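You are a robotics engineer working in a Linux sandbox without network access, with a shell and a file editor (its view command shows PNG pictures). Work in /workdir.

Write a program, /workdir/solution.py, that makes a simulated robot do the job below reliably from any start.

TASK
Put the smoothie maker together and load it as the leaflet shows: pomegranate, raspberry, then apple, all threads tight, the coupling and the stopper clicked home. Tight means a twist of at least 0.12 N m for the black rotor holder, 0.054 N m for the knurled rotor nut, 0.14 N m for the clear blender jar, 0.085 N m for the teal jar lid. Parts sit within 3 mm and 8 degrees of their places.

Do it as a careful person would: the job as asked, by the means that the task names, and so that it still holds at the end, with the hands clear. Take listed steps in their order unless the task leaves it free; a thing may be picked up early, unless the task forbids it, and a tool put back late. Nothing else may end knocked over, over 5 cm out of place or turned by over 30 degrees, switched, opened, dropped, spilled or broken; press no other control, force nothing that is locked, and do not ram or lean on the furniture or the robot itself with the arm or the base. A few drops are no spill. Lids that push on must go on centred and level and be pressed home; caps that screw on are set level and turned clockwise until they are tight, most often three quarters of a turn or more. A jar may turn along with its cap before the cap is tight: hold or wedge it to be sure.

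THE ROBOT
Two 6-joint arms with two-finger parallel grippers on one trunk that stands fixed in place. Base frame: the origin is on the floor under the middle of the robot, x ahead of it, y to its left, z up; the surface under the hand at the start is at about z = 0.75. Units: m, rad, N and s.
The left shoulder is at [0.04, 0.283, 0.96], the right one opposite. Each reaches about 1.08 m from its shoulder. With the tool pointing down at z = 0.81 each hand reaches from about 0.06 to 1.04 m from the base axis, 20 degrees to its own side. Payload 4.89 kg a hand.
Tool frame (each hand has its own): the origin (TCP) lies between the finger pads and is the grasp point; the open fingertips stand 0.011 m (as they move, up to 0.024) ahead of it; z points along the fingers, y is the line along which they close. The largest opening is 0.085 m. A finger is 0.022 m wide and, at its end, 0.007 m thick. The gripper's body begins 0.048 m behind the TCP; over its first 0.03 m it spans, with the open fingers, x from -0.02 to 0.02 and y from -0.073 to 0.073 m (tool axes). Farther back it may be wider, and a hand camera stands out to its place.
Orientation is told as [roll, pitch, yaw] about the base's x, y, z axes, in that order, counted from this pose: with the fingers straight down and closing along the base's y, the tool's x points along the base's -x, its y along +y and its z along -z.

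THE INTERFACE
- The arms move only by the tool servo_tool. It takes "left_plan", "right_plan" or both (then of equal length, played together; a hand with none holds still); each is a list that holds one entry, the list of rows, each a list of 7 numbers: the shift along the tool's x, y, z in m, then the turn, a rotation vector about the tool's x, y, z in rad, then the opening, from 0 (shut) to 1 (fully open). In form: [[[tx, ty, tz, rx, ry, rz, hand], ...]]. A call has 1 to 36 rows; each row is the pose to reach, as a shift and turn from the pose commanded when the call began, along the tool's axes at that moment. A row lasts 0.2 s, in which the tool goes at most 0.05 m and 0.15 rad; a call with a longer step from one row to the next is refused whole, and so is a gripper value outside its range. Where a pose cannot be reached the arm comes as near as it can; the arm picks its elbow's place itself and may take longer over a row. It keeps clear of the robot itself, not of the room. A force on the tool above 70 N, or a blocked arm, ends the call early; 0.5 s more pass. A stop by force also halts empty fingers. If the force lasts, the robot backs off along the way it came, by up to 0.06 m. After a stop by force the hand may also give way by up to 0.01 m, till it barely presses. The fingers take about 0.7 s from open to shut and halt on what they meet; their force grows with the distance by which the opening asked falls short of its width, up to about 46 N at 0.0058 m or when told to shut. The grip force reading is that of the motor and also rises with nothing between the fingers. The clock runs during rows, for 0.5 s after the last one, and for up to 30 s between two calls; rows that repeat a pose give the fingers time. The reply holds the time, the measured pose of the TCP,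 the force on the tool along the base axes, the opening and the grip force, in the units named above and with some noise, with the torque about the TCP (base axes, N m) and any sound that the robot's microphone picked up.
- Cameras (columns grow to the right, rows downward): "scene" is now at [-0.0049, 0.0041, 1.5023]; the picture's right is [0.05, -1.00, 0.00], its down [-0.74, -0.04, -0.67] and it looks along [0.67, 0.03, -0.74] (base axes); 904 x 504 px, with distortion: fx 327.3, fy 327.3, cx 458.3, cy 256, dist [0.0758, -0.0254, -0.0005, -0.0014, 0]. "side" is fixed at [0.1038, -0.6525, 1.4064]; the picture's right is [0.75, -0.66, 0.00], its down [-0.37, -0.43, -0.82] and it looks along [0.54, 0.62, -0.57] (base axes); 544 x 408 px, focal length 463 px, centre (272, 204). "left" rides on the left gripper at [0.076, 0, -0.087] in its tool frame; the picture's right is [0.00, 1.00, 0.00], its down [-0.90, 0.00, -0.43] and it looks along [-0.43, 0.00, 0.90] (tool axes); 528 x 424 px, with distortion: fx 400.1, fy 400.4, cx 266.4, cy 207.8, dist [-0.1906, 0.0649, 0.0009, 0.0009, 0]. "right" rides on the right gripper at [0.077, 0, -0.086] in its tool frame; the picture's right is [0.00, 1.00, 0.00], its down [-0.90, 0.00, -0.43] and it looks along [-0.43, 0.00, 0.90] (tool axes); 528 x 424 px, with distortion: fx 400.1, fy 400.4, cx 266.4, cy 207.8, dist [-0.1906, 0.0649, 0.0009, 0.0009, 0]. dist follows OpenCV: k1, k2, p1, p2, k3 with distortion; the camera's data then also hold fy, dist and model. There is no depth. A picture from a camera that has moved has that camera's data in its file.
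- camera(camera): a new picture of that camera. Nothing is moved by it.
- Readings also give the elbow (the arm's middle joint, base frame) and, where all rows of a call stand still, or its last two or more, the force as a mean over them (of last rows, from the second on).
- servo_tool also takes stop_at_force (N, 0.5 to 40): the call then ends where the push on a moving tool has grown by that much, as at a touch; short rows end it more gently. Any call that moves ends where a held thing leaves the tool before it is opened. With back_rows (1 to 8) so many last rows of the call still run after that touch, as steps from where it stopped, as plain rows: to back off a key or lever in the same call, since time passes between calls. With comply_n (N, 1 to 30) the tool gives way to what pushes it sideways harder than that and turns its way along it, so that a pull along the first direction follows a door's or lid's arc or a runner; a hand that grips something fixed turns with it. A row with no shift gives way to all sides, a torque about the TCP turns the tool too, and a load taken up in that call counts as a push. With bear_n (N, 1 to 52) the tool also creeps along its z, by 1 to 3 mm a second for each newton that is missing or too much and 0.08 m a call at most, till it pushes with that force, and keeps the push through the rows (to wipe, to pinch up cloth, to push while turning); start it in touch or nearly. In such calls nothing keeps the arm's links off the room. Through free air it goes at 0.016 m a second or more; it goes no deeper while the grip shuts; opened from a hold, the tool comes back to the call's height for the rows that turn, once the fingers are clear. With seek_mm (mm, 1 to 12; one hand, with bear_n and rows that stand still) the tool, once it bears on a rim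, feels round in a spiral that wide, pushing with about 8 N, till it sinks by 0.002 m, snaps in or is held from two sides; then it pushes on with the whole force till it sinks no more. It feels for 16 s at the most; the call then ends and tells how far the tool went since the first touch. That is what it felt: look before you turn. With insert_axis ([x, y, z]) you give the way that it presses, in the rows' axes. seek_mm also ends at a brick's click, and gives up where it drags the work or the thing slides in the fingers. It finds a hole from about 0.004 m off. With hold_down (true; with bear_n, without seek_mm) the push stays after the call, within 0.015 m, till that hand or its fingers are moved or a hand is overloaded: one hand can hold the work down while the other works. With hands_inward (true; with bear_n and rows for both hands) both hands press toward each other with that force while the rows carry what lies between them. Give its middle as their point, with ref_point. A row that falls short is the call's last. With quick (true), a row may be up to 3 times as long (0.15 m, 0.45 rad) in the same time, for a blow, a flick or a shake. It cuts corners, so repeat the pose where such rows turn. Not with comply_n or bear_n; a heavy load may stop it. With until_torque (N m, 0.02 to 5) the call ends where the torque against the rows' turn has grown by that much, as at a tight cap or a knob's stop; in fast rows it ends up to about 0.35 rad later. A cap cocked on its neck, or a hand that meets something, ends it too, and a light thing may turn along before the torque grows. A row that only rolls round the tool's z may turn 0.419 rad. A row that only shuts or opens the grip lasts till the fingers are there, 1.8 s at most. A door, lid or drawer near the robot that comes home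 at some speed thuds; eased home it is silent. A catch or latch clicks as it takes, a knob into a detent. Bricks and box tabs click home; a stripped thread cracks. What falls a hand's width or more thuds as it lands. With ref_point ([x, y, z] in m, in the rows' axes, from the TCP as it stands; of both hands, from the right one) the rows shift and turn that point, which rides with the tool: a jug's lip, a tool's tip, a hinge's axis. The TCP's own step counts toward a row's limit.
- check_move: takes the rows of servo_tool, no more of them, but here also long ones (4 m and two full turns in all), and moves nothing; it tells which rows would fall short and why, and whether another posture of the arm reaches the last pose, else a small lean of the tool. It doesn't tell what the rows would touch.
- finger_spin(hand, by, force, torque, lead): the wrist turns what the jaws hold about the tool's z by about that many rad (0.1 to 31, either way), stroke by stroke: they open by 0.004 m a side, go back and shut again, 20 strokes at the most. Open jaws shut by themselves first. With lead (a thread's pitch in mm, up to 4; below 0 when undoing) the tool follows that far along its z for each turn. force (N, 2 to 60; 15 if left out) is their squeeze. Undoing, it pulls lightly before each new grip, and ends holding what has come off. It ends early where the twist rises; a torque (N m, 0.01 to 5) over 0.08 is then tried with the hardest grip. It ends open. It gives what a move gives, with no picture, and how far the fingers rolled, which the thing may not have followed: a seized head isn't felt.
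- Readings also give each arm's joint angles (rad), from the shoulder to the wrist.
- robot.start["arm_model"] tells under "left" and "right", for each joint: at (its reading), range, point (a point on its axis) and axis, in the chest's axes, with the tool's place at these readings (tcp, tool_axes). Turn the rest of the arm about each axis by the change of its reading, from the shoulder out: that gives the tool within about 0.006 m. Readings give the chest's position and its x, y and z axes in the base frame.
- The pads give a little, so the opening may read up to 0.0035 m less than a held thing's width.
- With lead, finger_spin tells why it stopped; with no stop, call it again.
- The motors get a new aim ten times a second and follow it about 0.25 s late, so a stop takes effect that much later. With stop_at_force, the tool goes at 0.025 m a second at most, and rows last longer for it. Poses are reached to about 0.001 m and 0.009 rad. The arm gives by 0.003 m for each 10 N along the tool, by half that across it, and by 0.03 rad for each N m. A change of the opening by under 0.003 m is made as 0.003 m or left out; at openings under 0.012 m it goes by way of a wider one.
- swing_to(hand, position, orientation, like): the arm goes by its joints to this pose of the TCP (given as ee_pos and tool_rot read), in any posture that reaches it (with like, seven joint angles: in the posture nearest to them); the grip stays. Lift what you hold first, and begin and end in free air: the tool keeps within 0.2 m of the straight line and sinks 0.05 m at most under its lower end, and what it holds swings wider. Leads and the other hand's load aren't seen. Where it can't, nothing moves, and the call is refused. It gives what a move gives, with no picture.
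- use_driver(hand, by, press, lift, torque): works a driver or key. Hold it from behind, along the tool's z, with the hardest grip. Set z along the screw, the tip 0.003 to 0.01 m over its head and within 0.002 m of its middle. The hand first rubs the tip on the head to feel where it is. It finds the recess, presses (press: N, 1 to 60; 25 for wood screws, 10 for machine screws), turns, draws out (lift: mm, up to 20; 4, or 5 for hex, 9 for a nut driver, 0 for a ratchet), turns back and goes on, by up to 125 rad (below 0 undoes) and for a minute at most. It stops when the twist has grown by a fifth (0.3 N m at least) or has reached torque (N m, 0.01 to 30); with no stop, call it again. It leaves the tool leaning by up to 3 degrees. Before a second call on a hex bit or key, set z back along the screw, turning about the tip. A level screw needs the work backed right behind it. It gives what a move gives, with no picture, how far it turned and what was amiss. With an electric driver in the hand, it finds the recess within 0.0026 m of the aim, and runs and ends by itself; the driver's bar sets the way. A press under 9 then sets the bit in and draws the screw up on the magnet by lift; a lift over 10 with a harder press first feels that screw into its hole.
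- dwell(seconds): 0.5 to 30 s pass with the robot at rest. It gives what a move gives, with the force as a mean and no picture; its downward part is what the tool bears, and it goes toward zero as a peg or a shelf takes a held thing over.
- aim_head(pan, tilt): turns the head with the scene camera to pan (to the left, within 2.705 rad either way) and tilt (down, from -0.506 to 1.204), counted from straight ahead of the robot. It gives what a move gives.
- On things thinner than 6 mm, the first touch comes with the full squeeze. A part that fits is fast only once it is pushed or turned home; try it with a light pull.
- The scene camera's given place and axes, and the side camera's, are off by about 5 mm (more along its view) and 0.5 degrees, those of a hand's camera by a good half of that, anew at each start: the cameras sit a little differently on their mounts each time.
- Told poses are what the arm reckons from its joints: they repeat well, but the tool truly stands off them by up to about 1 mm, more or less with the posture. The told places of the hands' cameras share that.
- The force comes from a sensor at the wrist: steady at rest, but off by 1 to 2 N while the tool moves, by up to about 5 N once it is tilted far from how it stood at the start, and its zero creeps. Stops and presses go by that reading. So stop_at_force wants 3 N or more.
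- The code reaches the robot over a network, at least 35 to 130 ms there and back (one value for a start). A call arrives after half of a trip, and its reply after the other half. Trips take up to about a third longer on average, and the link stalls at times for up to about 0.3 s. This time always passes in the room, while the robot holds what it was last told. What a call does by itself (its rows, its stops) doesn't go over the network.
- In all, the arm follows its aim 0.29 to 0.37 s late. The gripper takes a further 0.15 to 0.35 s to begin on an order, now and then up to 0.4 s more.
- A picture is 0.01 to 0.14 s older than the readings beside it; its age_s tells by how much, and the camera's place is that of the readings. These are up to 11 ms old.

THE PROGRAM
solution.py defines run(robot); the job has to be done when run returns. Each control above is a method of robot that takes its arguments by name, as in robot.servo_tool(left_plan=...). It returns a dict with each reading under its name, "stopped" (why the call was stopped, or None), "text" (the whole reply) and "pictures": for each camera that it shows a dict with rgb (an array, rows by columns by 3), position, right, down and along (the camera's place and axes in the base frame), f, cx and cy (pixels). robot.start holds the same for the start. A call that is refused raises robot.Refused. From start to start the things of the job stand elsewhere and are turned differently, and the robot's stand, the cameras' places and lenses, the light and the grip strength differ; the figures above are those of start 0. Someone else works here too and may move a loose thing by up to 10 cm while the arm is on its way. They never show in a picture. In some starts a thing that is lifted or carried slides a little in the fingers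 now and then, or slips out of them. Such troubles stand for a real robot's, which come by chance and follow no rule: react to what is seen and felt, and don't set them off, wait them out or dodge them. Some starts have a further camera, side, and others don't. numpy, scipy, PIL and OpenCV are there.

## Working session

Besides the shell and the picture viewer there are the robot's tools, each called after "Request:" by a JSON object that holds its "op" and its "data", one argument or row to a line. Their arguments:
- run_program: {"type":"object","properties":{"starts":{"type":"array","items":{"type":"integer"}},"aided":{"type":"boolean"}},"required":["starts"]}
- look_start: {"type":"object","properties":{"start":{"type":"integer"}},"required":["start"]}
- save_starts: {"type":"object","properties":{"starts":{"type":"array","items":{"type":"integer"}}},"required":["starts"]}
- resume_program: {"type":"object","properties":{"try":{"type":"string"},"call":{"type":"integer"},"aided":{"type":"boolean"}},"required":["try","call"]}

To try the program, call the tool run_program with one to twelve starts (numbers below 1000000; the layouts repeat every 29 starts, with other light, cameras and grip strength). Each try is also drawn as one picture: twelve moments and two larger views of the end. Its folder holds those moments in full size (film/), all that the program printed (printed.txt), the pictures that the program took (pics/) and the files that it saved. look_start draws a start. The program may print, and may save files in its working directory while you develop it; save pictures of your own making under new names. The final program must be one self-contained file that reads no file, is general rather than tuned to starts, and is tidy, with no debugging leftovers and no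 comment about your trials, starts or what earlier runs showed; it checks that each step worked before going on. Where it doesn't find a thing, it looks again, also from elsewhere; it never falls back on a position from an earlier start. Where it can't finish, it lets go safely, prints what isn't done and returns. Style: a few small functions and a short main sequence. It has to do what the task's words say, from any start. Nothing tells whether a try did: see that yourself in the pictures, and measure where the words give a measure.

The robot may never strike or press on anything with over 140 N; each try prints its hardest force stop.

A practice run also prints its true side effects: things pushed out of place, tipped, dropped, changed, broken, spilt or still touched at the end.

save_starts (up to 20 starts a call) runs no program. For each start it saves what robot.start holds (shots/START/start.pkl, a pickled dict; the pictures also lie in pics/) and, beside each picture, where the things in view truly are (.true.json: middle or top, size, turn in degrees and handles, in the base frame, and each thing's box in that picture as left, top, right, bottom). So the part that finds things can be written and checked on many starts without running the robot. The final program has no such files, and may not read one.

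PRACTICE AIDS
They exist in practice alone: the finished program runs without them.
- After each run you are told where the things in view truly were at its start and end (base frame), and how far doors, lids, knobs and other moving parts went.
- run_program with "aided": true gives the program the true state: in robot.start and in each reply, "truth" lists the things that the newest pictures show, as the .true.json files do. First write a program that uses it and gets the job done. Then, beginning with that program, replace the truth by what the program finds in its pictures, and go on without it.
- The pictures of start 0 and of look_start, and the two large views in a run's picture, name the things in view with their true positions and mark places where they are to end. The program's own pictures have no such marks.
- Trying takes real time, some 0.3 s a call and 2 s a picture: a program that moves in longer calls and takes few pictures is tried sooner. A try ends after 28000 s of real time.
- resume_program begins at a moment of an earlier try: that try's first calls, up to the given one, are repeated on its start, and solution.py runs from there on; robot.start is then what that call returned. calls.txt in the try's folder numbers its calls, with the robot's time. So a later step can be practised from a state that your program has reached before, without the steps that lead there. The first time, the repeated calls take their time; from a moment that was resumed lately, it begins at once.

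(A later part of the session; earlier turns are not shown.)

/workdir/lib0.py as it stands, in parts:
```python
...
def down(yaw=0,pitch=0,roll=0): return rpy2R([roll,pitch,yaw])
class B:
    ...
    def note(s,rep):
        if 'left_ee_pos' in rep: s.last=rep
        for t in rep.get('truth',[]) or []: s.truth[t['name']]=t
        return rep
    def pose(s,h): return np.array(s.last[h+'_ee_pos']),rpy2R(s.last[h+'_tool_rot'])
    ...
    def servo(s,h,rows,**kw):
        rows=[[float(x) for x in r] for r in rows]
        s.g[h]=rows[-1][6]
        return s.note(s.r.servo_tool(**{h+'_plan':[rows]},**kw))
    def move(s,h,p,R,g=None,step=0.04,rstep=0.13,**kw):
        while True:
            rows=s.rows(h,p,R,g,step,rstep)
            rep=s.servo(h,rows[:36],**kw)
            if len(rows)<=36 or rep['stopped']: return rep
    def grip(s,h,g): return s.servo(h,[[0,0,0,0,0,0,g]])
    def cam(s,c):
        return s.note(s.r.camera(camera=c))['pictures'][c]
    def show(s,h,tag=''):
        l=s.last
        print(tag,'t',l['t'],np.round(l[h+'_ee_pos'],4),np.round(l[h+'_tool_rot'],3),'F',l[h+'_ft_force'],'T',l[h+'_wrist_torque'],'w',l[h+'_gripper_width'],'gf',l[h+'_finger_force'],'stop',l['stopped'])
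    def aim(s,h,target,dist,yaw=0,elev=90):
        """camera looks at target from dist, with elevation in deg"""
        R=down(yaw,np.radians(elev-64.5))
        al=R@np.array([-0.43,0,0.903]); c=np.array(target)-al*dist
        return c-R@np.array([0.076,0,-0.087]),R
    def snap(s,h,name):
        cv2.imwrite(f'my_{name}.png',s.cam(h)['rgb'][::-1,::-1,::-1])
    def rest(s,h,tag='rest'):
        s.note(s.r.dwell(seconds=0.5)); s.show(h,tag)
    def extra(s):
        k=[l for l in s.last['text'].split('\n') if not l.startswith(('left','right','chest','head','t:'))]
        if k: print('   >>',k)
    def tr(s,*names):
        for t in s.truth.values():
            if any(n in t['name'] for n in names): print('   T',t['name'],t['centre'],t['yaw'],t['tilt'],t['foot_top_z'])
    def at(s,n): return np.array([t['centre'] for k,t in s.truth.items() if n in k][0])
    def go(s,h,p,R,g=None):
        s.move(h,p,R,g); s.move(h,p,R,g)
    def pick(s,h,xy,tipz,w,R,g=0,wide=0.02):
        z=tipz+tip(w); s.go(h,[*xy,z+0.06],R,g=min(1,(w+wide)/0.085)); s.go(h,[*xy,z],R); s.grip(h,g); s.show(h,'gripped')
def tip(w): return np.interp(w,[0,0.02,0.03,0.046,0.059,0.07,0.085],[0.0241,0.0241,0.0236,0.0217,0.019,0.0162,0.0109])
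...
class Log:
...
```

View /workdir/v/a.png

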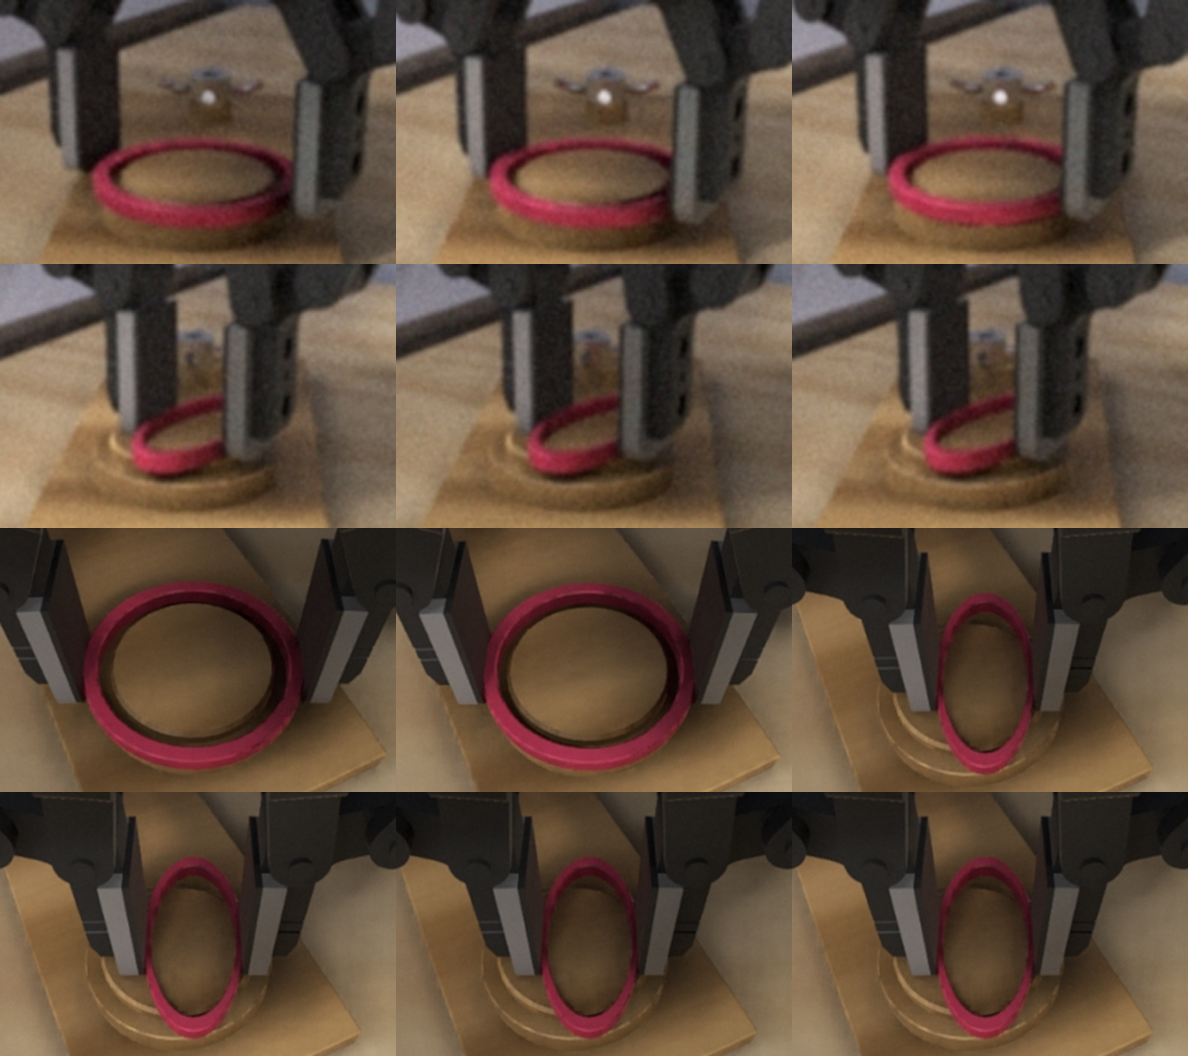

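```bash
cd /workdir; cat > body.py <<'E'
def run(robot):
    robot=Log(robot); b=B(robot); h='left'; R=down()
    b.note(robot.dwell(seconds=0.5)); b.g[h]=0.9; b.g['right']=1
    c=np.array([0.774,0.115]); bx=np.array([0.796,-0.0317])
    p,Rr=b.aim('right',[*bx,0.85],0.25,0.7,15)
    b.move('right',p+[0,0,0.1],Rr,g=1); b.move('right',p,Rr)
    b.go(h,[*c[:2],0.7663+tip(0.058)],R,g=0.066/0.085)
    b.grip(h,0.057/0.085); b.rest(h)
    b.servo(h,[[0,0,-0.02,0,0,0,0],[0,0,-0.04,0,0,0,0]]); b.show(h); b.snap(h,'l0'); b.tr('sealing','board')
    b.move(h,[*c[:2],0.92],R); b.go(h,[*bx,0.905],R); b.snap(h,'l1'); b.tr('sealing','holder'); b.rest(h)
    for k,z in enumerate((0.895,0.888,0.883)):
        b.move(h,[*bx,z],R,step=0.002,stop_at_force=3); b.show(h,'down');b.snap('right',f's{k}'); b.tr('sealing')
    b.move(h,[*bx,0.85],R,step=0.002,stop_at_force=3); b.rest(h,'touch'); b.extra(); b.snap(h,'l2'); b.snap('right','s3'); b.tr('sealing')
    for k,w in enumerate((0.04,0.052,0.058,0.066)):
        b.grip(h,w/0.085); b.rest(h); b.snap('right',f's{k+4}'); b.tr('sealing')
E
cat lib0.py body.py > solution.py
```

```text
(no output)
```

Request:
{"op": "resume_program", "data": {
  "try": "010_start0",
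  "call": 73,
  "aided": true
}}

```text
start 0: the program ran to its end; ended at 141 s after 36 calls; force stops 0; side effects: none; picture: runs/013_start0/film.png
truly, at the start (base frame, m): white motor base middle [0.796, -0.031, 0.788], turned -14.0 degrees; pink sealing ring middle [0.774, 0.115, 0.768], turned -65.0 degrees; steel rotor middle [0.856, 0.154, 0.771], turned -65.0 degrees; frozen pomegranate puck middle [0.573, -0.286, 0.763], turned -83.0 degrees; frozen raspberry puck middle [0.577, -0.194, 0.763], turned 115.0 degrees; frozen apple puck middle [0.758, -0.325, 0.763], turned -37.0 degrees; orange drive coupling middle [0.603, 0.046, 0.757], turned 169.0 degrees; black rotor holder middle [0.567, -0.056, 0.777], turned -66.0 degrees; knurled rotor nut middle [0.7, -0.033, 0.756], turned 110.0 degrees; clear blender jar middle [0.545, 0.149, 0.779], turned -173.0 degrees; teal jar lid middle [0.661, 0.112, 0.76], turned 171.0 degrees; white stopper middle [0.65, 0.036, 0.759], turned -17.0 degrees; long white plate middle [0.75, -0.23, 0.753], turned -90.0 degrees; red bottle cap middle [0.63, -0.395, 0.758], turned -90.0 degrees; pink bottle cap middle [0.695, -0.395, 0.758], turned -90.0 degrees; pomegranate shot bottle middle [0.77, -0.395, 0.79], turned -90.0 degrees
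truly, at the end (base frame, m): white motor base middle [0.796, -0.032, 0.788], turned -14.0 degrees; pink sealing ring middle [0.774, 0.115, 0.768], turned -65.0 degrees; steel rotor middle [0.856, 0.154, 0.771], turned -65.0 degrees; frozen pomegranate puck middle [0.573, -0.286, 0.763], turned -83.0 degrees; frozen raspberry puck middle [0.577, -0.194, 0.763], turned 115.0 degrees; frozen apple puck middle [0.758, -0.325, 0.763], turned -37.0 degrees; black rotor holder middle [0.796, -0.032, 0.844], turned 122.0 degrees; knurled rotor nut middle [0.7, -0.033, 0.756], turned 110.0 degrees; clear blender jar middle [0.545, 0.149, 0.779], turned -173.0 degrees; teal jar lid middle [0.661, 0.112, 0.76], turned 171.0 degrees; white stopper middle [0.65, 0.036, 0.759], turned -17.0 degrees; long white plate middle [0.75, -0.23, 0.753], turned -90.0 degrees; small drying board middle [0.813, 0.134, 0.76], turned -65.0 degrees; smoothie maker leaflet middle [0.995, -0.22, 0.883], turned -91.0 degrees; pomegranate shot bottle middle [0.77, -0.395, 0.79], turned -90.0 degrees; pink bottle cap middle [0.695, -0.395, 0.758], turned -90.0 degrees
eft hand): the held thing left the tool; the commanded pose is now the measured one
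   T pink sealing ring [0.774, 0.115, 0.768] -65.0 0 [0.766, 0.771]
   T small drying board [0.813, 0.134, 0.76] -65.0 0 [0.75, 0.77]
   T pink sealing ring [0.774, 0.115, 0.768] -65.0 0 [0.766, 0.771]
   T black rotor holder [0.796, -0.032, 0.844] 122.0 0 [0.816, 0.871]
rest t 123.8 [ 0.7967 -0.0316  0.9053] [0.002 0.002 0.002] F [1.0, 0.5, -0.5] T [-0.09, 0.15, 0.0] w 0.0 gf 36.7 stop None
down t 126.0 [ 0.7965 -0.0313  0.8958] [0.002 0.002 0.002] F [0.5, 0.7, 0.7] T [-0.11, 0.08, 0.02] w 0.0 gf 36.1 stop stopped in row 6 (left hand): the force on the tool changed by as much as was asked; the commanded pose now lies on the row's line, as far along as the tool got
   T pink sealing ring [0.774, 0.115, 0.768] -65.0 0 [0.766, 0.771]
down t 127.2 [ 0.7964 -0.0315  0.8958] [0.002 0.    0.002] F [-0.1, 1.0, 1.5] T [-0.16, 0.04, 0.02] w 0.0 gf 36.4 stop stopped in row 3 (left hand): the force on the tool changed by as much as was asked; the commanded pose now lies on the row's line, as far along as the tool got
   T pink sealing ring [0.774, 0.115, 0.768] -65.0 0 [0.766, 0.771]
down t 128.5 [ 0.7963 -0.0313  0.8957] [-0.003 -0.007 -0.003] F [0.2, 0.7, 1.2] T [-0.14, 0.02, 0.01] w 0.0 gf 36.0 stop stopped in row 3 (left hand): the force on the tool changed by as much as was asked; the commanded pose now lies on the row's line, as far along as the tool got
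   T pink sealing ring [0.774, 0.115, 0.768] -65.0 0 [0.766, 0.771]
touch t 130.9 [ 0.7963 -0.0313  0.8958] [-0.003 -0.007 -0.003] F [0.2, 1.0, 0.6] T [-0.16, 0.01, 0.01] w 0.0 gf 36.3 stop None
   T pink sealing ring [0.774, 0.115, 0.768] -65.0 0 [0.766, 0.771]
rest t 133.7 [ 0.7963 -0.0313  0.8958] [-0.003 -0.007 -0.003] F [0.2, 0.9, 0.4] T [-0.14, 0.04, 0.01] w 0.0401 gf 0.1 stop None
   T pink sealing ring [0.774, 0.115, 0.768] -65.0 0 [0.766, 0.771]
rest t 136.3 [ 0.7963 -0.0313  0.8958] [-0.003 -0.007 -0.003] F [0.4, 0.9, 0.6] T [-0.13, 0.06, 0.0] w 0.0521 gf 0.0 stop None
   T pink sealing ring [0.774, 0.115, 0.768] -65.0 0 [0.766, 0.771]
rest t 138.8 [ 0.7963 -0.0313  0.8958] [-0.003 -0.007 -0.003] F [0.4, 0.9, 0.4] T [-0.14, 0.06, 0.0] w 0.0581 gf 0.0 stop None
   T pink sealing ring [0.774, 0.115, 0.768] -65.0 0 [0.766, 0.771]
rest t 141.2 [ 0.7963 -0.0313  0.8958] [-0.003 -0.007 -0.003] F [0.5, 1.1, 0.4] T [-0.17, 0.08, 0.01] w 0.066 gf 0.1 stop None
   T pink sealing ring [0.774, 0.115, 0.768] -65.0 0 [0.766, 0.771]
```

```bash
cd /workdir/runs/013_start0; python3 -c "
import cv2,numpy as np
A=[cv2.resize(cv2.imread(f'my_s{k}.png')[150:260,180:345],None,fx=2.4,fy=2.4,interpolation=cv2.INTER_CUBIC) for k in range(8)]
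B=[cv2.resize(cv2.imread(f'my_l{k}.png')[20:240,100:430],None,fx=1.2,fy=1.2,interpolation=cv2.INTER_CUBIC) for k in (0,1,2,2)]
A+=B
cv2.imwrite('../../v/a.png',np.vstack([np.hstack(A[i:i+4]) for i in (0,4,8)]))
"
```

```text
(no output)
```

View /workdir/v/a.png

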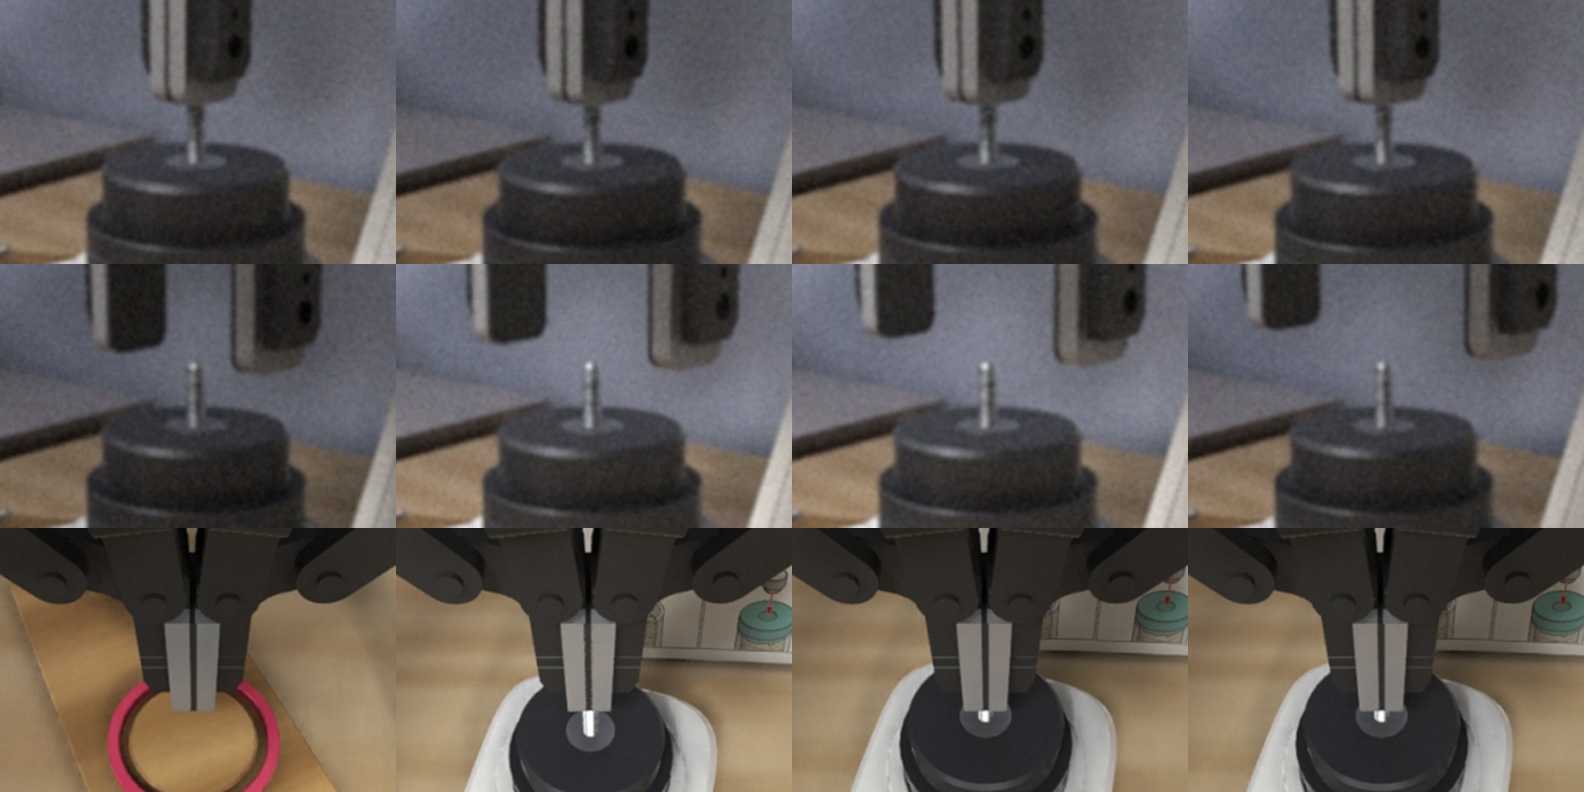

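```bash
cd /workdir; sed -i 's|b.grip(h,0.057/0.085); b.rest(h)|b.grip(h,0); b.rest(h)|; s|b.servo(h,\[\[0,0,-0.02,0,0,0,0\],\[0,0,-0.04,0,0,0,0\]\])|b.servo(h,[[0,0,-0.004*k,0,0,0,0] for k in range(1,8)])|' body.py; cat lib0.py body.py > solution.py
```

```text
(no output)
```

Request:
{"op": "resume_program", "data": {
  "try": "010_start0",
  "call": 73,
  "aided": true
}}

```text
start 0: the program ran to its end; ended at 141 s after 36 calls; force stops 0; side effects: none; picture: runs/014_start0/film.png
truly, at the start (base frame, m): white motor base middle [0.796, -0.031, 0.788], turned -14.0 degrees; pink sealing ring middle [0.774, 0.115, 0.768], turned -65.0 degrees; steel rotor middle [0.856, 0.154, 0.771], turned -65.0 degrees; frozen pomegranate puck middle [0.573, -0.286, 0.763], turned -83.0 degrees; frozen raspberry puck middle [0.577, -0.194, 0.763], turned 115.0 degrees; frozen apple puck middle [0.758, -0.325, 0.763], turned -37.0 degrees; orange drive coupling middle [0.603, 0.046, 0.757], turned 169.0 degrees; black rotor holder middle [0.567, -0.056, 0.777], turned -66.0 degrees; knurled rotor nut middle [0.7, -0.033, 0.756], turned 110.0 degrees; clear blender jar middle [0.545, 0.149, 0.779], turned -173.0 degrees; teal jar lid middle [0.661, 0.112, 0.76], turned 171.0 degrees; white stopper middle [0.65, 0.036, 0.759], turned -17.0 degrees; long white plate middle [0.75, -0.23, 0.753], turned -90.0 degrees; red bottle cap middle [0.63, -0.395, 0.758], turned -90.0 degrees; pink bottle cap middle [0.695, -0.395, 0.758], turned -90.0 degrees; pomegranate shot bottle middle [0.77, -0.395, 0.79], turned -90.0 degrees
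truly, at the end (base frame, m): white motor base middle [0.796, -0.032, 0.788], turned -14.0 degrees; pink sealing ring middle [0.774, 0.117, 0.768], turned -65.0 degrees; steel rotor middle [0.856, 0.155, 0.771], turned -65.0 degrees; frozen pomegranate puck middle [0.573, -0.286, 0.763], turned -83.0 degrees; frozen raspberry puck middle [0.577, -0.194, 0.763], turned 115.0 degrees; frozen apple puck middle [0.758, -0.325, 0.763], turned -37.0 degrees; black rotor holder middle [0.796, -0.032, 0.844], turned 122.0 degrees; knurled rotor nut middle [0.7, -0.033, 0.756], turned 110.0 degrees; clear blender jar middle [0.545, 0.149, 0.779], turned -173.0 degrees; teal jar lid middle [0.661, 0.112, 0.76], turned 171.0 degrees; white stopper middle [0.65, 0.036, 0.759], turned -17.0 degrees; long white plate middle [0.75, -0.23, 0.753], turned -90.0 degrees; small drying board middle [0.813, 0.134, 0.76], turned -65.0 degrees; smoothie maker leaflet middle [0.995, -0.22, 0.883], turned -91.0 degrees; pomegranate shot bottle middle [0.77, -0.395, 0.79], turned -90.0 degrees; pink bottle cap middle [0.695, -0.395, 0.758], turned -90.0 degrees
 0.0588 gf 45.6 stop None
 t 118.8 [0.7744 0.115  0.8046] [-0.001  0.005  0.   ] F [0.8, 0.5, 0.1] T [-0.07, 0.13, -0.01] w 0.0 gf 12.0 stop stopped in row 5 (left hand): the held thing left the tool; the commanded pose is now the measured one
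   T pink sealing ring [0.774, 0.117, 0.768] -65.0 0 [0.766, 0.771]
   T small drying board [0.813, 0.134, 0.76] -65.0 0 [0.75, 0.77]
   T pink sealing ring [0.774, 0.117, 0.768] -65.0 0 [0.766, 0.771]
   T black rotor holder [0.796, -0.032, 0.844] 122.0 0 [0.816, 0.871]
rest t 123.9 [ 0.7956 -0.0318  0.9047] [-0.001 -0.003  0.002] F [0.2, 0.7, 0.0] T [-0.11, 0.03, 0.0] w 0.0 gf 36.4 stop None
down t 125.7 [ 0.7967 -0.0314  0.8957] [0.    0.005 0.002] F [0.7, 0.4, 1.2] T [-0.07, 0.09, 0.02] w 0.0 gf 35.6 stop None
   T pink sealing ring [0.774, 0.117, 0.768] -65.0 0 [0.766, 0.771]
down t 127.0 [ 0.7967 -0.0314  0.8956] [0.    0.005 0.002] F [0.6, 0.4, 1.3] T [-0.06, 0.08, 0.02] w 0.0 gf 36.1 stop stopped in row 3 (left hand): the force on the tool changed by as much as was asked; the commanded pose now lies on the row's line, as far along as the tool got
   T pink sealing ring [0.774, 0.117, 0.768] -65.0 0 [0.766, 0.771]
down t 128.2 [ 0.7966 -0.0313  0.8956] [0.    0.003 0.   ] F [0.6, -0.1, 1.2] T [0.0, 0.08, 0.01] w 0.0 gf 36.2 stop stopped in row 3 (left hand): the force on the tool changed by as much as was asked; the commanded pose now lies on the row's line, as far along as the tool got
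   T pink sealing ring [0.774, 0.117, 0.768] -65.0 0 [0.766, 0.771]
touch t 130.6 [ 0.7966 -0.0313  0.8957] [0.    0.003 0.   ] F [0.6, -0.4, 0.6] T [0.05, 0.06, 0.02] w 0.0 gf 35.8 stop None
   T pink sealing ring [0.774, 0.117, 0.768] -65.0 0 [0.766, 0.771]
rest t 133.5 [ 0.7966 -0.0313  0.8957] [ 0.     0.003 -0.009] F [0.6, 0.4, 0.7] T [-0.05, 0.09, 0.01] w 0.0401 gf 0.0 stop None
   T pink sealing ring [0.774, 0.117, 0.768] -65.0 0 [0.766, 0.771]
rest t 136.0 [ 0.7965 -0.0313  0.8957] [ 0.     0.003 -0.009] F [0.3, 0.3, 0.4] T [-0.04, 0.05, 0.01] w 0.0521 gf 0.0 stop None
   T pink sealing ring [0.774, 0.117, 0.768] -65.0 0 [0.766, 0.771]
rest t 138.4 [ 0.7966 -0.0313  0.8957] [ 0.     0.003 -0.009] F [0.7, 0.3, 0.4] T [-0.04, 0.11, 0.02] w 0.0581 gf 0.1 stop None
   T pink sealing ring [0.774, 0.117, 0.768] -65.0 0 [0.766, 0.771]
rest t 140.9 [ 0.7966 -0.0313  0.8957] [ 0.     0.003 -0.009] F [0.5, 0.4, 0.4] T [-0.05, 0.07, 0.01] w 0.066 gf 0.0 stop None
   T pink sealing ring [0.774, 0.117, 0.768] -65.0 0 [0.766, 0.771]
```

```bash
cd /workdir/runs/014_start0; python3 -c "
import cv2,numpy as np
A=[cv2.resize(cv2.imread(f'my_s{k}.png')[150:260,180:345],None,fx=2,fy=2,interpolation=cv2.INTER_CUBIC) for k in range(8)]
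B=[cv2.resize(cv2.imread(f'my_l{k}.png')[20:240,100:430],None,fx=1,fy=1,interpolation=cv2.INTER_CUBIC) for k in (0,1,2,2)]
A+=B
cv2.imwrite('../../v/a.png',np.vstack([np.hstack(A[i:i+4]) for i in (0,4,8)]))
"; head -3 printed.txt
```

```text
rest t 117.3 [0.7745 0.1152 0.7861] [0.    0.007 0.   ] F [0.9, -0.1, 0.1] T [0.03, 0.13, 0.0] w 0.0588 gf 45.6 stop None
 t 118.8 [0.7744 0.115  0.8046] [-0.001  0.005  0.   ] F [0.8, 0.5, 0.1] T [-0.07, 0.13, -0.01] w 0.0 gf 12.0 stop stopped in row 5 (left hand): the held thing left the tool; the commanded pose is now the measured one
   T pink sealing ring [0.774, 0.117, 0.768] -65.0 0 [0.766, 0.771]
```

View /workdir/v/a.png

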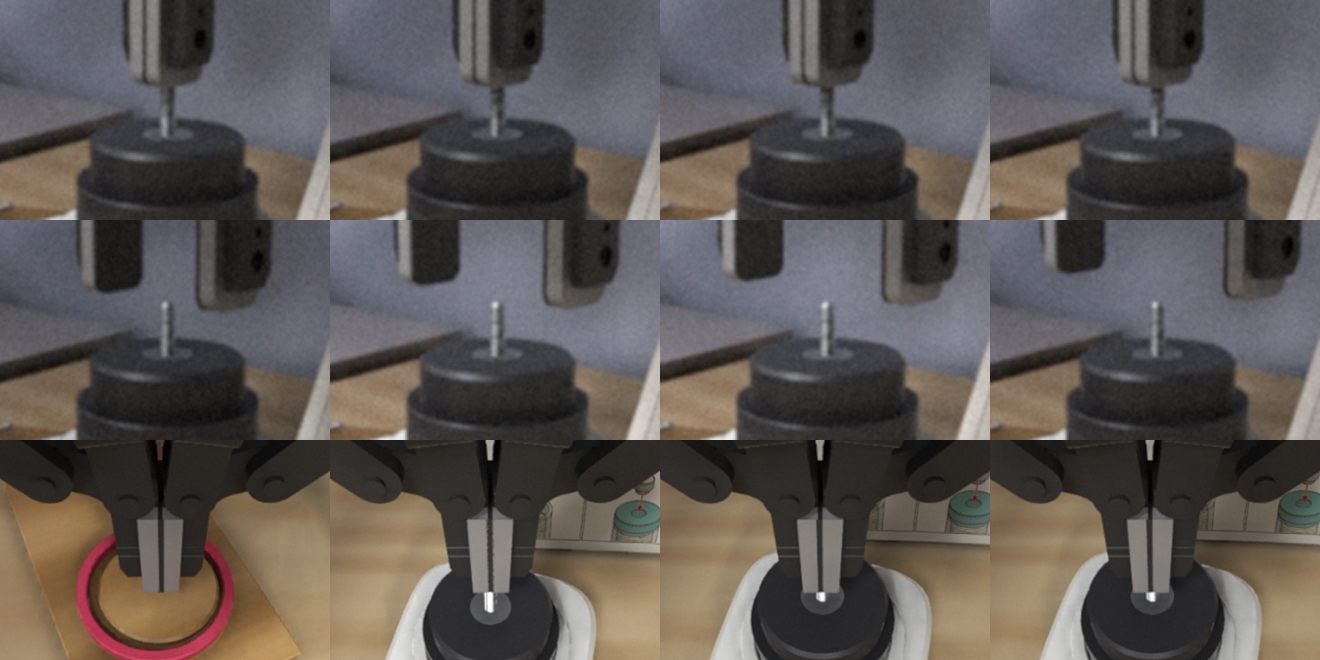

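```bash
cd /workdir; cat > body.py <<'E'
def run(robot):
    robot=Log(robot); b=B(robot); h='left'; R=down()
    b.note(robot.dwell(seconds=0.5)); b.g[h]=0; b.g['right']=1
    c=np.array([0.774,0.115]); bx=np.array([0.796,-0.0317])
    p,Rr=b.aim('right',[*bx,0.85],0.25,0.7,15)
    b.move('right',p+[0,0,0.05],Rr,g=1); b.move('right',p,Rr)
    b.move(h,[*c[:2],0.92],R); b.snap(h,'l0'); b.go(h,[*bx,0.905],R); b.snap(h,'l1'); b.tr('sealing'); 
    for k,z in enumerate((0.895,0.888,0.883)):
        b.move(h,[*bx,z],R,step=0.002,stop_at_force=3); b.snap('right',f's{k}'); b.tr('sealing')
    b.move(h,[*bx,0.85],R,step=0.002,stop_at_force=3); b.snap(h,'l2'); b.snap('right','s3'); b.tr('sealing')
    for k,w in enumerate((0.04,0.052,0.058,0.066)):
        b.grip(h,w/0.085); b.snap('right',f's{k+4}'); b.tr('sealing')
E
cat lib0.py body.py > solution.py
```

```text
(no output)
```

Request:
{"op": "resume_program", "data": {
  "try": "012_start0",
  "call": 98,
  "aided": true
}}

```text
start 0: the program ran to its end; ended at 146 s after 25 calls; force stops 0; side effects: none; picture: runs/015_start0/film.png
truly, at the start (base frame, m): white motor base middle [0.796, -0.031, 0.788], turned -14.0 degrees; pink sealing ring middle [0.774, 0.115, 0.768], turned -65.0 degrees; steel rotor middle [0.856, 0.154, 0.771], turned -65.0 degrees; frozen pomegranate puck middle [0.573, -0.286, 0.763], turned -83.0 degrees; frozen raspberry puck middle [0.577, -0.194, 0.763], turned 115.0 degrees; frozen apple puck middle [0.758, -0.325, 0.763], turned -37.0 degrees; orange drive coupling middle [0.603, 0.046, 0.757], turned 169.0 degrees; black rotor holder middle [0.567, -0.056, 0.777], turned -66.0 degrees; knurled rotor nut middle [0.7, -0.033, 0.756], turned 110.0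 degrees; clear blender jar middle [0.545, 0.149, 0.779], turned -173.0 degrees; teal jar lid middle [0.661, 0.112, 0.76], turned 171.0 degrees; white stopper middle [0.65, 0.036, 0.759], turned -17.0 degrees; long white plate middle [0.75, -0.23, 0.753], turned -90.0 degrees; red bottle cap middle [0.63, -0.395, 0.758], turned -90.0 degrees; pink bottle cap middle [0.695, -0.395, 0.758], turned -90.0 degrees; pomegranate shot bottle middle [0.77, -0.395, 0.79], turned -90.0 degrees
truly, at the end (base frame, m): white motor base middle [0.796, -0.032, 0.788], turned -14.0 degrees; pink sealing ring middle [0.797, -0.032, 0.851], turned -57.0 degrees; steel rotor middle [0.857, 0.162, 0.771], turned -67.0 degrees; frozen pomegranate puck middle [0.573, -0.286, 0.763], turned -83.0 degrees; frozen raspberry puck middle [0.577, -0.194, 0.763], turned 115.0 degrees; frozen apple puck middle [0.758, -0.325, 0.763], turned -37.0 degrees; black rotor holder middle [0.796, -0.032, 0.844], turned 122.0 degrees; knurled rotor nut middle [0.7, -0.033, 0.756], turned 110.0 degrees; clear blender jar middle [0.545, 0.149, 0.779], turned -173.0 degrees; teal jar lid middle [0.661, 0.112, 0.76], turned 171.0 degrees; white stopper middle [0.65, 0.036, 0.759], turned -17.0 degrees; long white plate middle [0.75, -0.23, 0.753], turned -90.0 degrees; small drying board middle [0.814, 0.137, 0.76], turned -65.0 degrees; smoothie maker leaflet middle [0.995, -0.22, 0.883], turned -91.0 degrees; pomegranate shot bottle middle [0.77, -0.395, 0.79], turned -90.0 degrees; pink bottle cap middle [0.695, -0.395, 0.758], turned -90.0 degrees
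   T pink sealing ring [0.797, -0.031, 0.883] -68.0 0 [0.88, 0.886]
   T pink sealing ring [0.797, -0.032, 0.873] -68.0 0 [0.87, 0.876]
   T pink sealing ring [0.8, -0.037, 0.853] -58.0 21 [0.839, 0.868]
   T pink sealing ring [0.799, -0.036, 0.852] -57.0 22 [0.838, 0.867]
   T pink sealing ring [0.799, -0.036, 0.852] -57.0 22 [0.838, 0.867]
   T pink sealing ring [0.797, -0.032, 0.851] -57.0 16 [0.838, 0.863]
   T pink sealing ring [0.797, -0.032, 0.851] -57.0 16 [0.838, 0.863]
   T pink sealing ring [0.797, -0.032, 0.851] -57.0 16 [0.838, 0.863]
   T pink sealing ring [0.797, -0.032, 0.851] -57.0 16 [0.838, 0.863]
```

```bash
cd /workdir/runs/015_start0; python3 -c "
import cv2,numpy as np
A=[cv2.resize(cv2.imread(f'my_s{k}.png')[150:260,180:345],None,fx=2,fy=2,interpolation=cv2.INTER_CUBIC) for k in range(8)]
B=[cv2.resize(cv2.imread(f'my_l{k}.png')[20:240,100:430],None,fx=1,fy=1,interpolation=cv2.INTER_CUBIC) for k in (0,1,2,2)]
A+=B
cv2.imwrite('../../v/a.png',np.vstack([np.hstack(A[i:i+4]) for i in (0,4,8)]))
"; grep ' L ' log.txt | cut -c1-190
```

```text
1 dwell seconds=0.5 t127.0 L [0.7748,0.1152,0.7943] [0.002,0.002,-0.002] F[2.3,0.4,3.6] T[0.0,-0.02,-0.02] w0.0271 gf44.3 R [0.653,0.0495,0.8538] [-0.002,-0.78,0.499] F[1.7,0.3,1.0] T[-0.1,0
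4 servo_  t131.9 n4 g0 L [0.774,0.1154,0.9181] [0.0,0.005,-0.002] F[0.3,0.4,0.1] T[-0.06,0.06,-0.01] w0.0271 gf44.3 
6 servo_  t133.6 n4 g0 L [0.7962,-0.0319,0.9059] [-0.002,-0.002,0.007] F[0.5,0.7,0.0] T[-0.11,0.08,-0.02] w0.0271 gf44.1 
7 servo_  t134.5 n1 g0 L [0.7961,-0.0312,0.9047] [-0.002,-0.002,-0.002] F[0.5,0.0,0.7] T[-0.01,0.08,-0.01] w0.0271 gf44.8 
9 servo_ stop_at_force=3 t136.4 n5 g0 L [0.7961,-0.0315,0.8949] [-0.002,-0.002,-0.002] F[-0.2,0.3,0.8] T[-0.05,-0.03,0.01] w0.0271 gf44.0 
11 servo_ stop_at_force=3 t137.7 n4 g0 L [0.7961,-0.0318,0.8876] [0.007,0.0,-0.002] F[-0.1,0.4,-0.1] T[-0.05,0.01,0.0] w0.0156 gf1.2 ['stopped in row 4 (left hand): the held thing left the t
13 servo_ stop_at_force=3 t139.1 n3 g0 L [0.7961,-0.0316,0.8878] [0.007,-0.002,-0.002] F[-0.1,0.7,0.5] T[-0.09,-0.03,0.0] w0.0043 gf43.1 ["stopped in row 3 (left hand): the force on the tool
15 servo_ stop_at_force=3 t140.3 n19 g0 L [0.7961,-0.0316,0.8878] [0.007,-0.002,-0.002] F[-0.2,0.6,0.4] T[-0.09,-0.04,0.0] w0.0043 gf42.6 ["stopped in row 3 (left hand): the force on the too
18 servo_  t142.1 n1 g40 L [0.7959,-0.0318,0.8879] [-0.002,-0.002,-0.002] F[-0.2,-0.3,-0.1] T[0.04,-0.03,0.0] w0.0401 gf0.0 
20 servo_  t143.4 n1 g52 L [0.7959,-0.0318,0.8879] [-0.002,-0.002,-0.002] F[-0.1,-0.1,-0.3] T[0.01,-0.01,0.0] w0.0521 gf0.1 
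22 servo_  t144.8 n1 g58 L [0.7959,-0.0318,0.8879] [-0.002,-0.002,-0.002] F[0.1,-0.3,-0.4] T[0.05,0.02,-0.01] w0.0581 gf0.0 
24 servo_  t146.3 n1 g66 L [0.7959,-0.0318,0.8879] [-0.002,-0.002,-0.002] F[0.1,-0.3,-0.5] T[0.04,0.02,0.0] w0.066 gf0.1 
```

View /workdir/v/a.png

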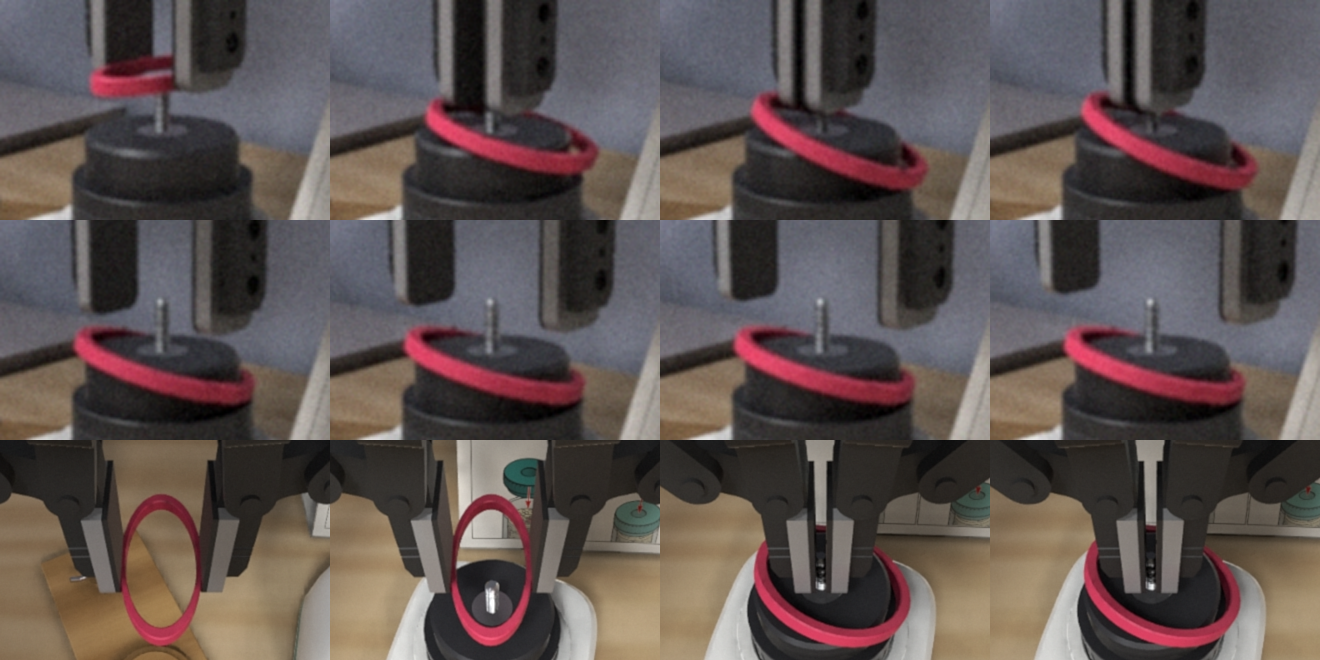

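```bash
cd /workdir; cat >> lib0.py <<'E'
def brief(b,h,tag,name):
    b.cam(h); t=[t for k,t in b.truth.items() if name in k][0]; l=b.last
    print(tag,'z',l[h+'_ee_pos'][2],'w',l[h+'_gripper_width'],'gf',l[h+'_finger_force'],'Fz',l[h+'_ft_force'][2],'|',t['centre'],t['tilt'],(l['stopped'] or '')[28:55])
E
cat > body.py <<'E'
def run(robot):
    robot=Log(robot); b=B(robot); h='left'; R=down()
    b.note(robot.dwell(seconds=0.5)); b.g[h]=0; b.g['right']=1
    c=np.array([0.774,0.115]); s=np.array([0.48,0.02])
    b.move('right',[0.6,-0.35,1.05],R)
    b.move(h,[*c[:2],0.86],R); b.move(h,[*s,0.86],R); b.go(h,[*s,0.785],R); brief(b,h,'low','sealing')
    for w in (0.026,0.030,0.035,0.04,0.045,0.05,0.054,0.057,0.066):
        b.grip(h,w/0.085); brief(b,h,f'open {w}','sealing')
    for w in (0.058,0.056,0.053,0.048,0.04,0.03,0):
        s=b.at('sealing')[:2]
        b.go(h,[*s,0.7505+tip(max(w,0.027))],R,g=0.07/0.085); b.grip(h,w/0.085); b.note(robot.dwell(seconds=1)); brief(b,h,f'shut {w}','sealing')
        b.servo(h,[[0,0,-0.004*k,0,0,0,b.g[h]] for k in range(1,4)]); brief(b,h,'  lift','sealing')
        b.servo(h,[[0,0,0.003*k,0,0,0,b.g[h]] for k in range(1,4)]); b.grip(h,0.07/0.085); b.cam(h)
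    s=b.at('sealing')[:2]+[0,0.027]
    b.move(h,[*s,0.81],R); b.go(h,[*s,0.7515+tip(0.01)],R,g=0.025/0.085); b.grip(h,0); brief(b,h,'wall','sealing')
    b.move(h,[*s,0.81],R); brief(b,h,'  lift','sealing'); b.snap(h,'w')
E
cat lib0.py body.py > solution.py
```

```text
(no output)
```

Request:
{"op": "resume_program", "data": {
  "try": "012_start0",
  "call": 98,
  "aided": true
}}

```text
start 0: the program ran to its end; ended at 224 s after 103 calls; force stops 0; side effects: mb seal is still touched; picture: runs/016_start0/film.png
truly, at the start (base frame, m): white motor base middle [0.796, -0.031, 0.788], turned -14.0 degrees; pink sealing ring middle [0.774, 0.115, 0.768], turned -65.0 degrees; steel rotor middle [0.856, 0.154, 0.771], turned -65.0 degrees; frozen pomegranate puck middle [0.573, -0.286, 0.763], turned -83.0 degrees; frozen raspberry puck middle [0.577, -0.194, 0.763], turned 115.0 degrees; frozen apple puck middle [0.758, -0.325, 0.763], turned -37.0 degrees; orange drive coupling middle [0.603, 0.046, 0.757], turned 169.0 degrees; black rotor holder middle [0.567, -0.056, 0.777], turned -66.0 degrees; knurled rotor nut middle [0.7, -0.033, 0.756], turned 110.0 degrees; clear blender jar middle [0.545, 0.149, 0.779], turned -173.0 degrees; teal jar lid middle [0.661, 0.112, 0.76], turned 171.0 degrees; white stopper middle [0.65, 0.036, 0.759], turned -17.0 degrees; long white plate middle [0.75, -0.23, 0.753], turned -90.0 degrees; red bottle cap middle [0.63, -0.395, 0.758], turned -90.0 degrees; pink bottle cap middle [0.695, -0.395, 0.758], turned -90.0 degrees; pomegranate shot bottle middle [0.77, -0.395, 0.79], turned -90.0 degrees
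truly, at the end (base frame, m): white motor base middle [0.796, -0.032, 0.788], turned -14.0 degrees; pink sealing ring middle [0.479, 0.023, 0.787], turned -69.0 degrees; steel rotor middle [0.857, 0.162, 0.771], turned -67.0 degrees; frozen pomegranate puck middle [0.573, -0.286, 0.763], turned -83.0 degrees; frozen raspberry puck middle [0.577, -0.194, 0.763], turned 115.0 degrees; frozen apple puck middle [0.758, -0.325, 0.763], turned -37.0 degrees; black rotor holder middle [0.796, -0.032, 0.844], turned 122.0 degrees; knurled rotor nut middle [0.7, -0.033, 0.756], turned 110.0 degrees; clear blender jar middle [0.545, 0.149, 0.779], turned -173.0 degrees; red bottle cap middle [0.63, -0.395, 0.758], turned -90.0 degrees; pink bottle cap middle [0.695, -0.395, 0.758], turned -90.0 degrees; pink bottle cap middle [0.63, -0.465, 0.758], turned -90.0 degrees; pomegranate shot bottle middle [0.77, -0.395, 0.79], turned -90.0 degrees; yellow bottle cap middle [0.695, -0.465, 0.758], turned -90.0 degrees; apple shot bottle middle [0.77, -0.465, 0.79], turned -90.0 degrees; yellow bottle cap middle [0.63, -0.535, 0.758], turned -90.0 degrees
low z 0.7851 w 0.0271 gf 43.9 Fz 0.0 | [0.481, 0.02, 0.763] 0 
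open 0.026 z 0.7851 w 0.0257 gf 0.1 Fz 0.0 | [0.481, 0.017, 0.752] 0 
open 0.03 z 0.7851 w 0.0295 gf 0.0 Fz 0.0 | [0.481, 0.017, 0.752] 0 
open 0.035 z 0.7851 w 0.0348 gf 0.1 Fz -0.2 | [0.481, 0.017, 0.752] 0 
open 0.04 z 0.7851 w 0.0396 gf 0.1 Fz 0.1 | [0.481, 0.017, 0.752] 0 
open 0.045 z 0.7851 w 0.0449 gf 0.0 Fz -0.1 | [0.481, 0.017, 0.752] 0 
open 0.05 z 0.7851 w 0.0497 gf 0.0 Fz -0.2 | [0.481, 0.017, 0.752] 0 
open 0.054 z 0.7851 w 0.0535 gf 0.1 Fz -0.2 | [0.481, 0.017, 0.752] 0 
open 0.057 z 0.7851 w 0.0576 gf 0.0 Fz -0.1 | [0.481, 0.017, 0.752] 0 
open 0.066 z 0.7851 w 0.0667 gf 0.3 Fz -0.4 | [0.481, 0.017, 0.752] 0 
shut 0.058 z 0.7698 w 0.0581 gf 2.0 Fz 2.9 | [0.481, 0.017, 0.753] 0 
  lift z 0.7817 w 0.0576 gf 0.1 Fz 0.2 | [0.481, 0.017, 0.752] 0 
shut 0.056 z 0.7701 w 0.0564 gf 1.0 Fz 1.3 | [0.481, 0.017, 0.752] 0 
  lift z 0.7816 w 0.0559 gf 0.1 Fz -0.8 | [0.48, 0.017, 0.752] 0 
shut 0.053 z 0.771 w 0.0533 gf 0.8 Fz -0.3 | [0.48, 0.017, 0.753] 0 
  lift z 0.7822 w 0.0533 gf 0.1 Fz -0.6 | [0.48, 0.017, 0.752] 0 
shut 0.048 z 0.7716 w 0.0487 gf 0.6 Fz 0.6 | [0.48, 0.016, 0.753] 0 
  lift z 0.7836 w 0.048 gf 0.0 Fz 0.2 | [0.48, 0.016, 0.752] 0 
shut 0.04 z 0.7776 w 0.0408 gf 3.0 Fz 12.8 | [0.48, 0.016, 0.752] 0 
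  lift z 0.7845 w 0.0401 gf 0.1 Fz -0.4 | [0.48, 0.017, 0.752] 0 
shut 0.03 z 0.7783 w 0.0307 gf 2.9 Fz 9.1 | [0.48, 0.018, 0.753] 0 
  lift z 0.7862 w 0.03 gf 0.1 Fz 0.3 | [0.48, 0.019, 0.752] 0 
shut 0 z 0.7743 w 0.0 gf 34.5 Fz 0.5 | [0.481, 0.03, 0.752] 0 
  lift z 0.7865 w 0.0 gf 34.5 Fz 0.2 | [0.481, 0.03, 0.752] 0 
wall z 0.7757 w 0.006 gf 44.6 Fz 0.0 | [0.479, 0.024, 0.753] 0 
  lift z 0.8096 w 0.006 gf 44.3 Fz -0.3 | [0.479, 0.023, 0.787] 0
```

```bash
cd /workdir; cat > body.py <<'E'
def run(robot):
    robot=Log(robot); b=B(robot); h='left'; R=down()
    b.note(robot.dwell(seconds=0.5)); b.g[h]=0; b.g['right']=1
    bx=np.array([0.796,-0.0317]); b.cam(h)
    p,Rr=b.aim('right',[*bx,0.85],0.25,0.7,15)
    off=b.pose(h)[0][:2]-b.at('sealing')[:2]; print(off)
    b.move('right',p+[0,0,0.05],Rr,g=1); b.move('right',p,Rr)
    b.move(h,[0.6,0.1,0.93],R); b.move(h,[*(bx+off),0.92],R); b.go(h,[*(bx+off),0.89],R); brief(b,h,'over','sealing'); b.snap('right','s0')
    b.move(h,[*(bx+off),0.86],R,step=0.002,stop_at_force=3); brief(b,h,'touch','sealing'); b.snap('right','s1')
    b.grip(h,0.014/0.085); brief(b,h,'open','sealing'); b.snap('right','s2')
    b.move(h,[*(bx+off),0.91],R); b.go(h,[*bx,0.90],R,g=0.0515/0.085)
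    b.move(h,[*bx,0.85],R,step=0.002,stop_at_force=5); brief(b,h,'press','sealing'); b.snap('right','s3')
    b.move(h,[*bx,0.93],R)
    b.move(h,[0.83,0.15,0.88],R); b.cam(h); c=b.at('steel')[:2]; yaw=[t['yaw'] for k,t in b.truth.items() if 'steel' in k][0]
    Ry=down(np.radians(yaw+45))
    b.pick(h,c,0.767,0.026,Ry,wide=0.025); b.snap(h,'l0'); brief(b,h,'rotor','steel')
    b.servo(h,[[0,0,-0.004*k,0,0,0,0] for k in range(1,6)]); brief(b,h,'lift','steel')
    b.move(h,[*c,0.92],R); b.go(h,[*bx,0.905],R); brief(b,h,'over','steel'); b.snap(h,'l1'); b.snap('right','s4')
    b.move(h,[*bx,0.87],R,step=0.002,stop_at_force=3); brief(b,h,'touch','steel'); b.snap('right','s5')
    if b.pose(h)[0][2]>0.888:
        b.servo(h,[[0,0,0,0,0,0,0]]*3,bear_n=6,seek_mm=3); brief(b,h,'seek','steel'); b.extra()
    b.grip(h,0.05/0.085); b.move(h,[*bx,0.93],R); brief(b,h,'open','steel'); b.snap(h,'l2')
    b.move('right',p+[-0.05,-0.1,0.1],Rr)
    c=b.at('knurled')[:2]; b.move(h,[*c,0.92],R); b.pick(h,c,0.753,0.02,R); brief(b,h,'nut','knurled')
    b.move(h,[*c,0.92],R); b.go(h,[*bx,0.905],R); brief(b,h,'over','knurled');b.move('right',p,Rr); b.snap('right','s6')
    b.move(h,[*bx,0.87],R,step=0.002,stop_at_force=3); brief(b,h,'touch','knurled'); b.snap('right','s7'); b.snap(h,'l3')
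    b.servo(h,[[0,0,0,0,0,0,0]]*3,bear_n=6,seek_mm=3); brief(b,h,'seek','knurled'); b.extra()
E
cat lib0.py body.py > solution.py; tail -1 runs/016_start0/calls.txt
```

```text
201 224.2 s camera
```

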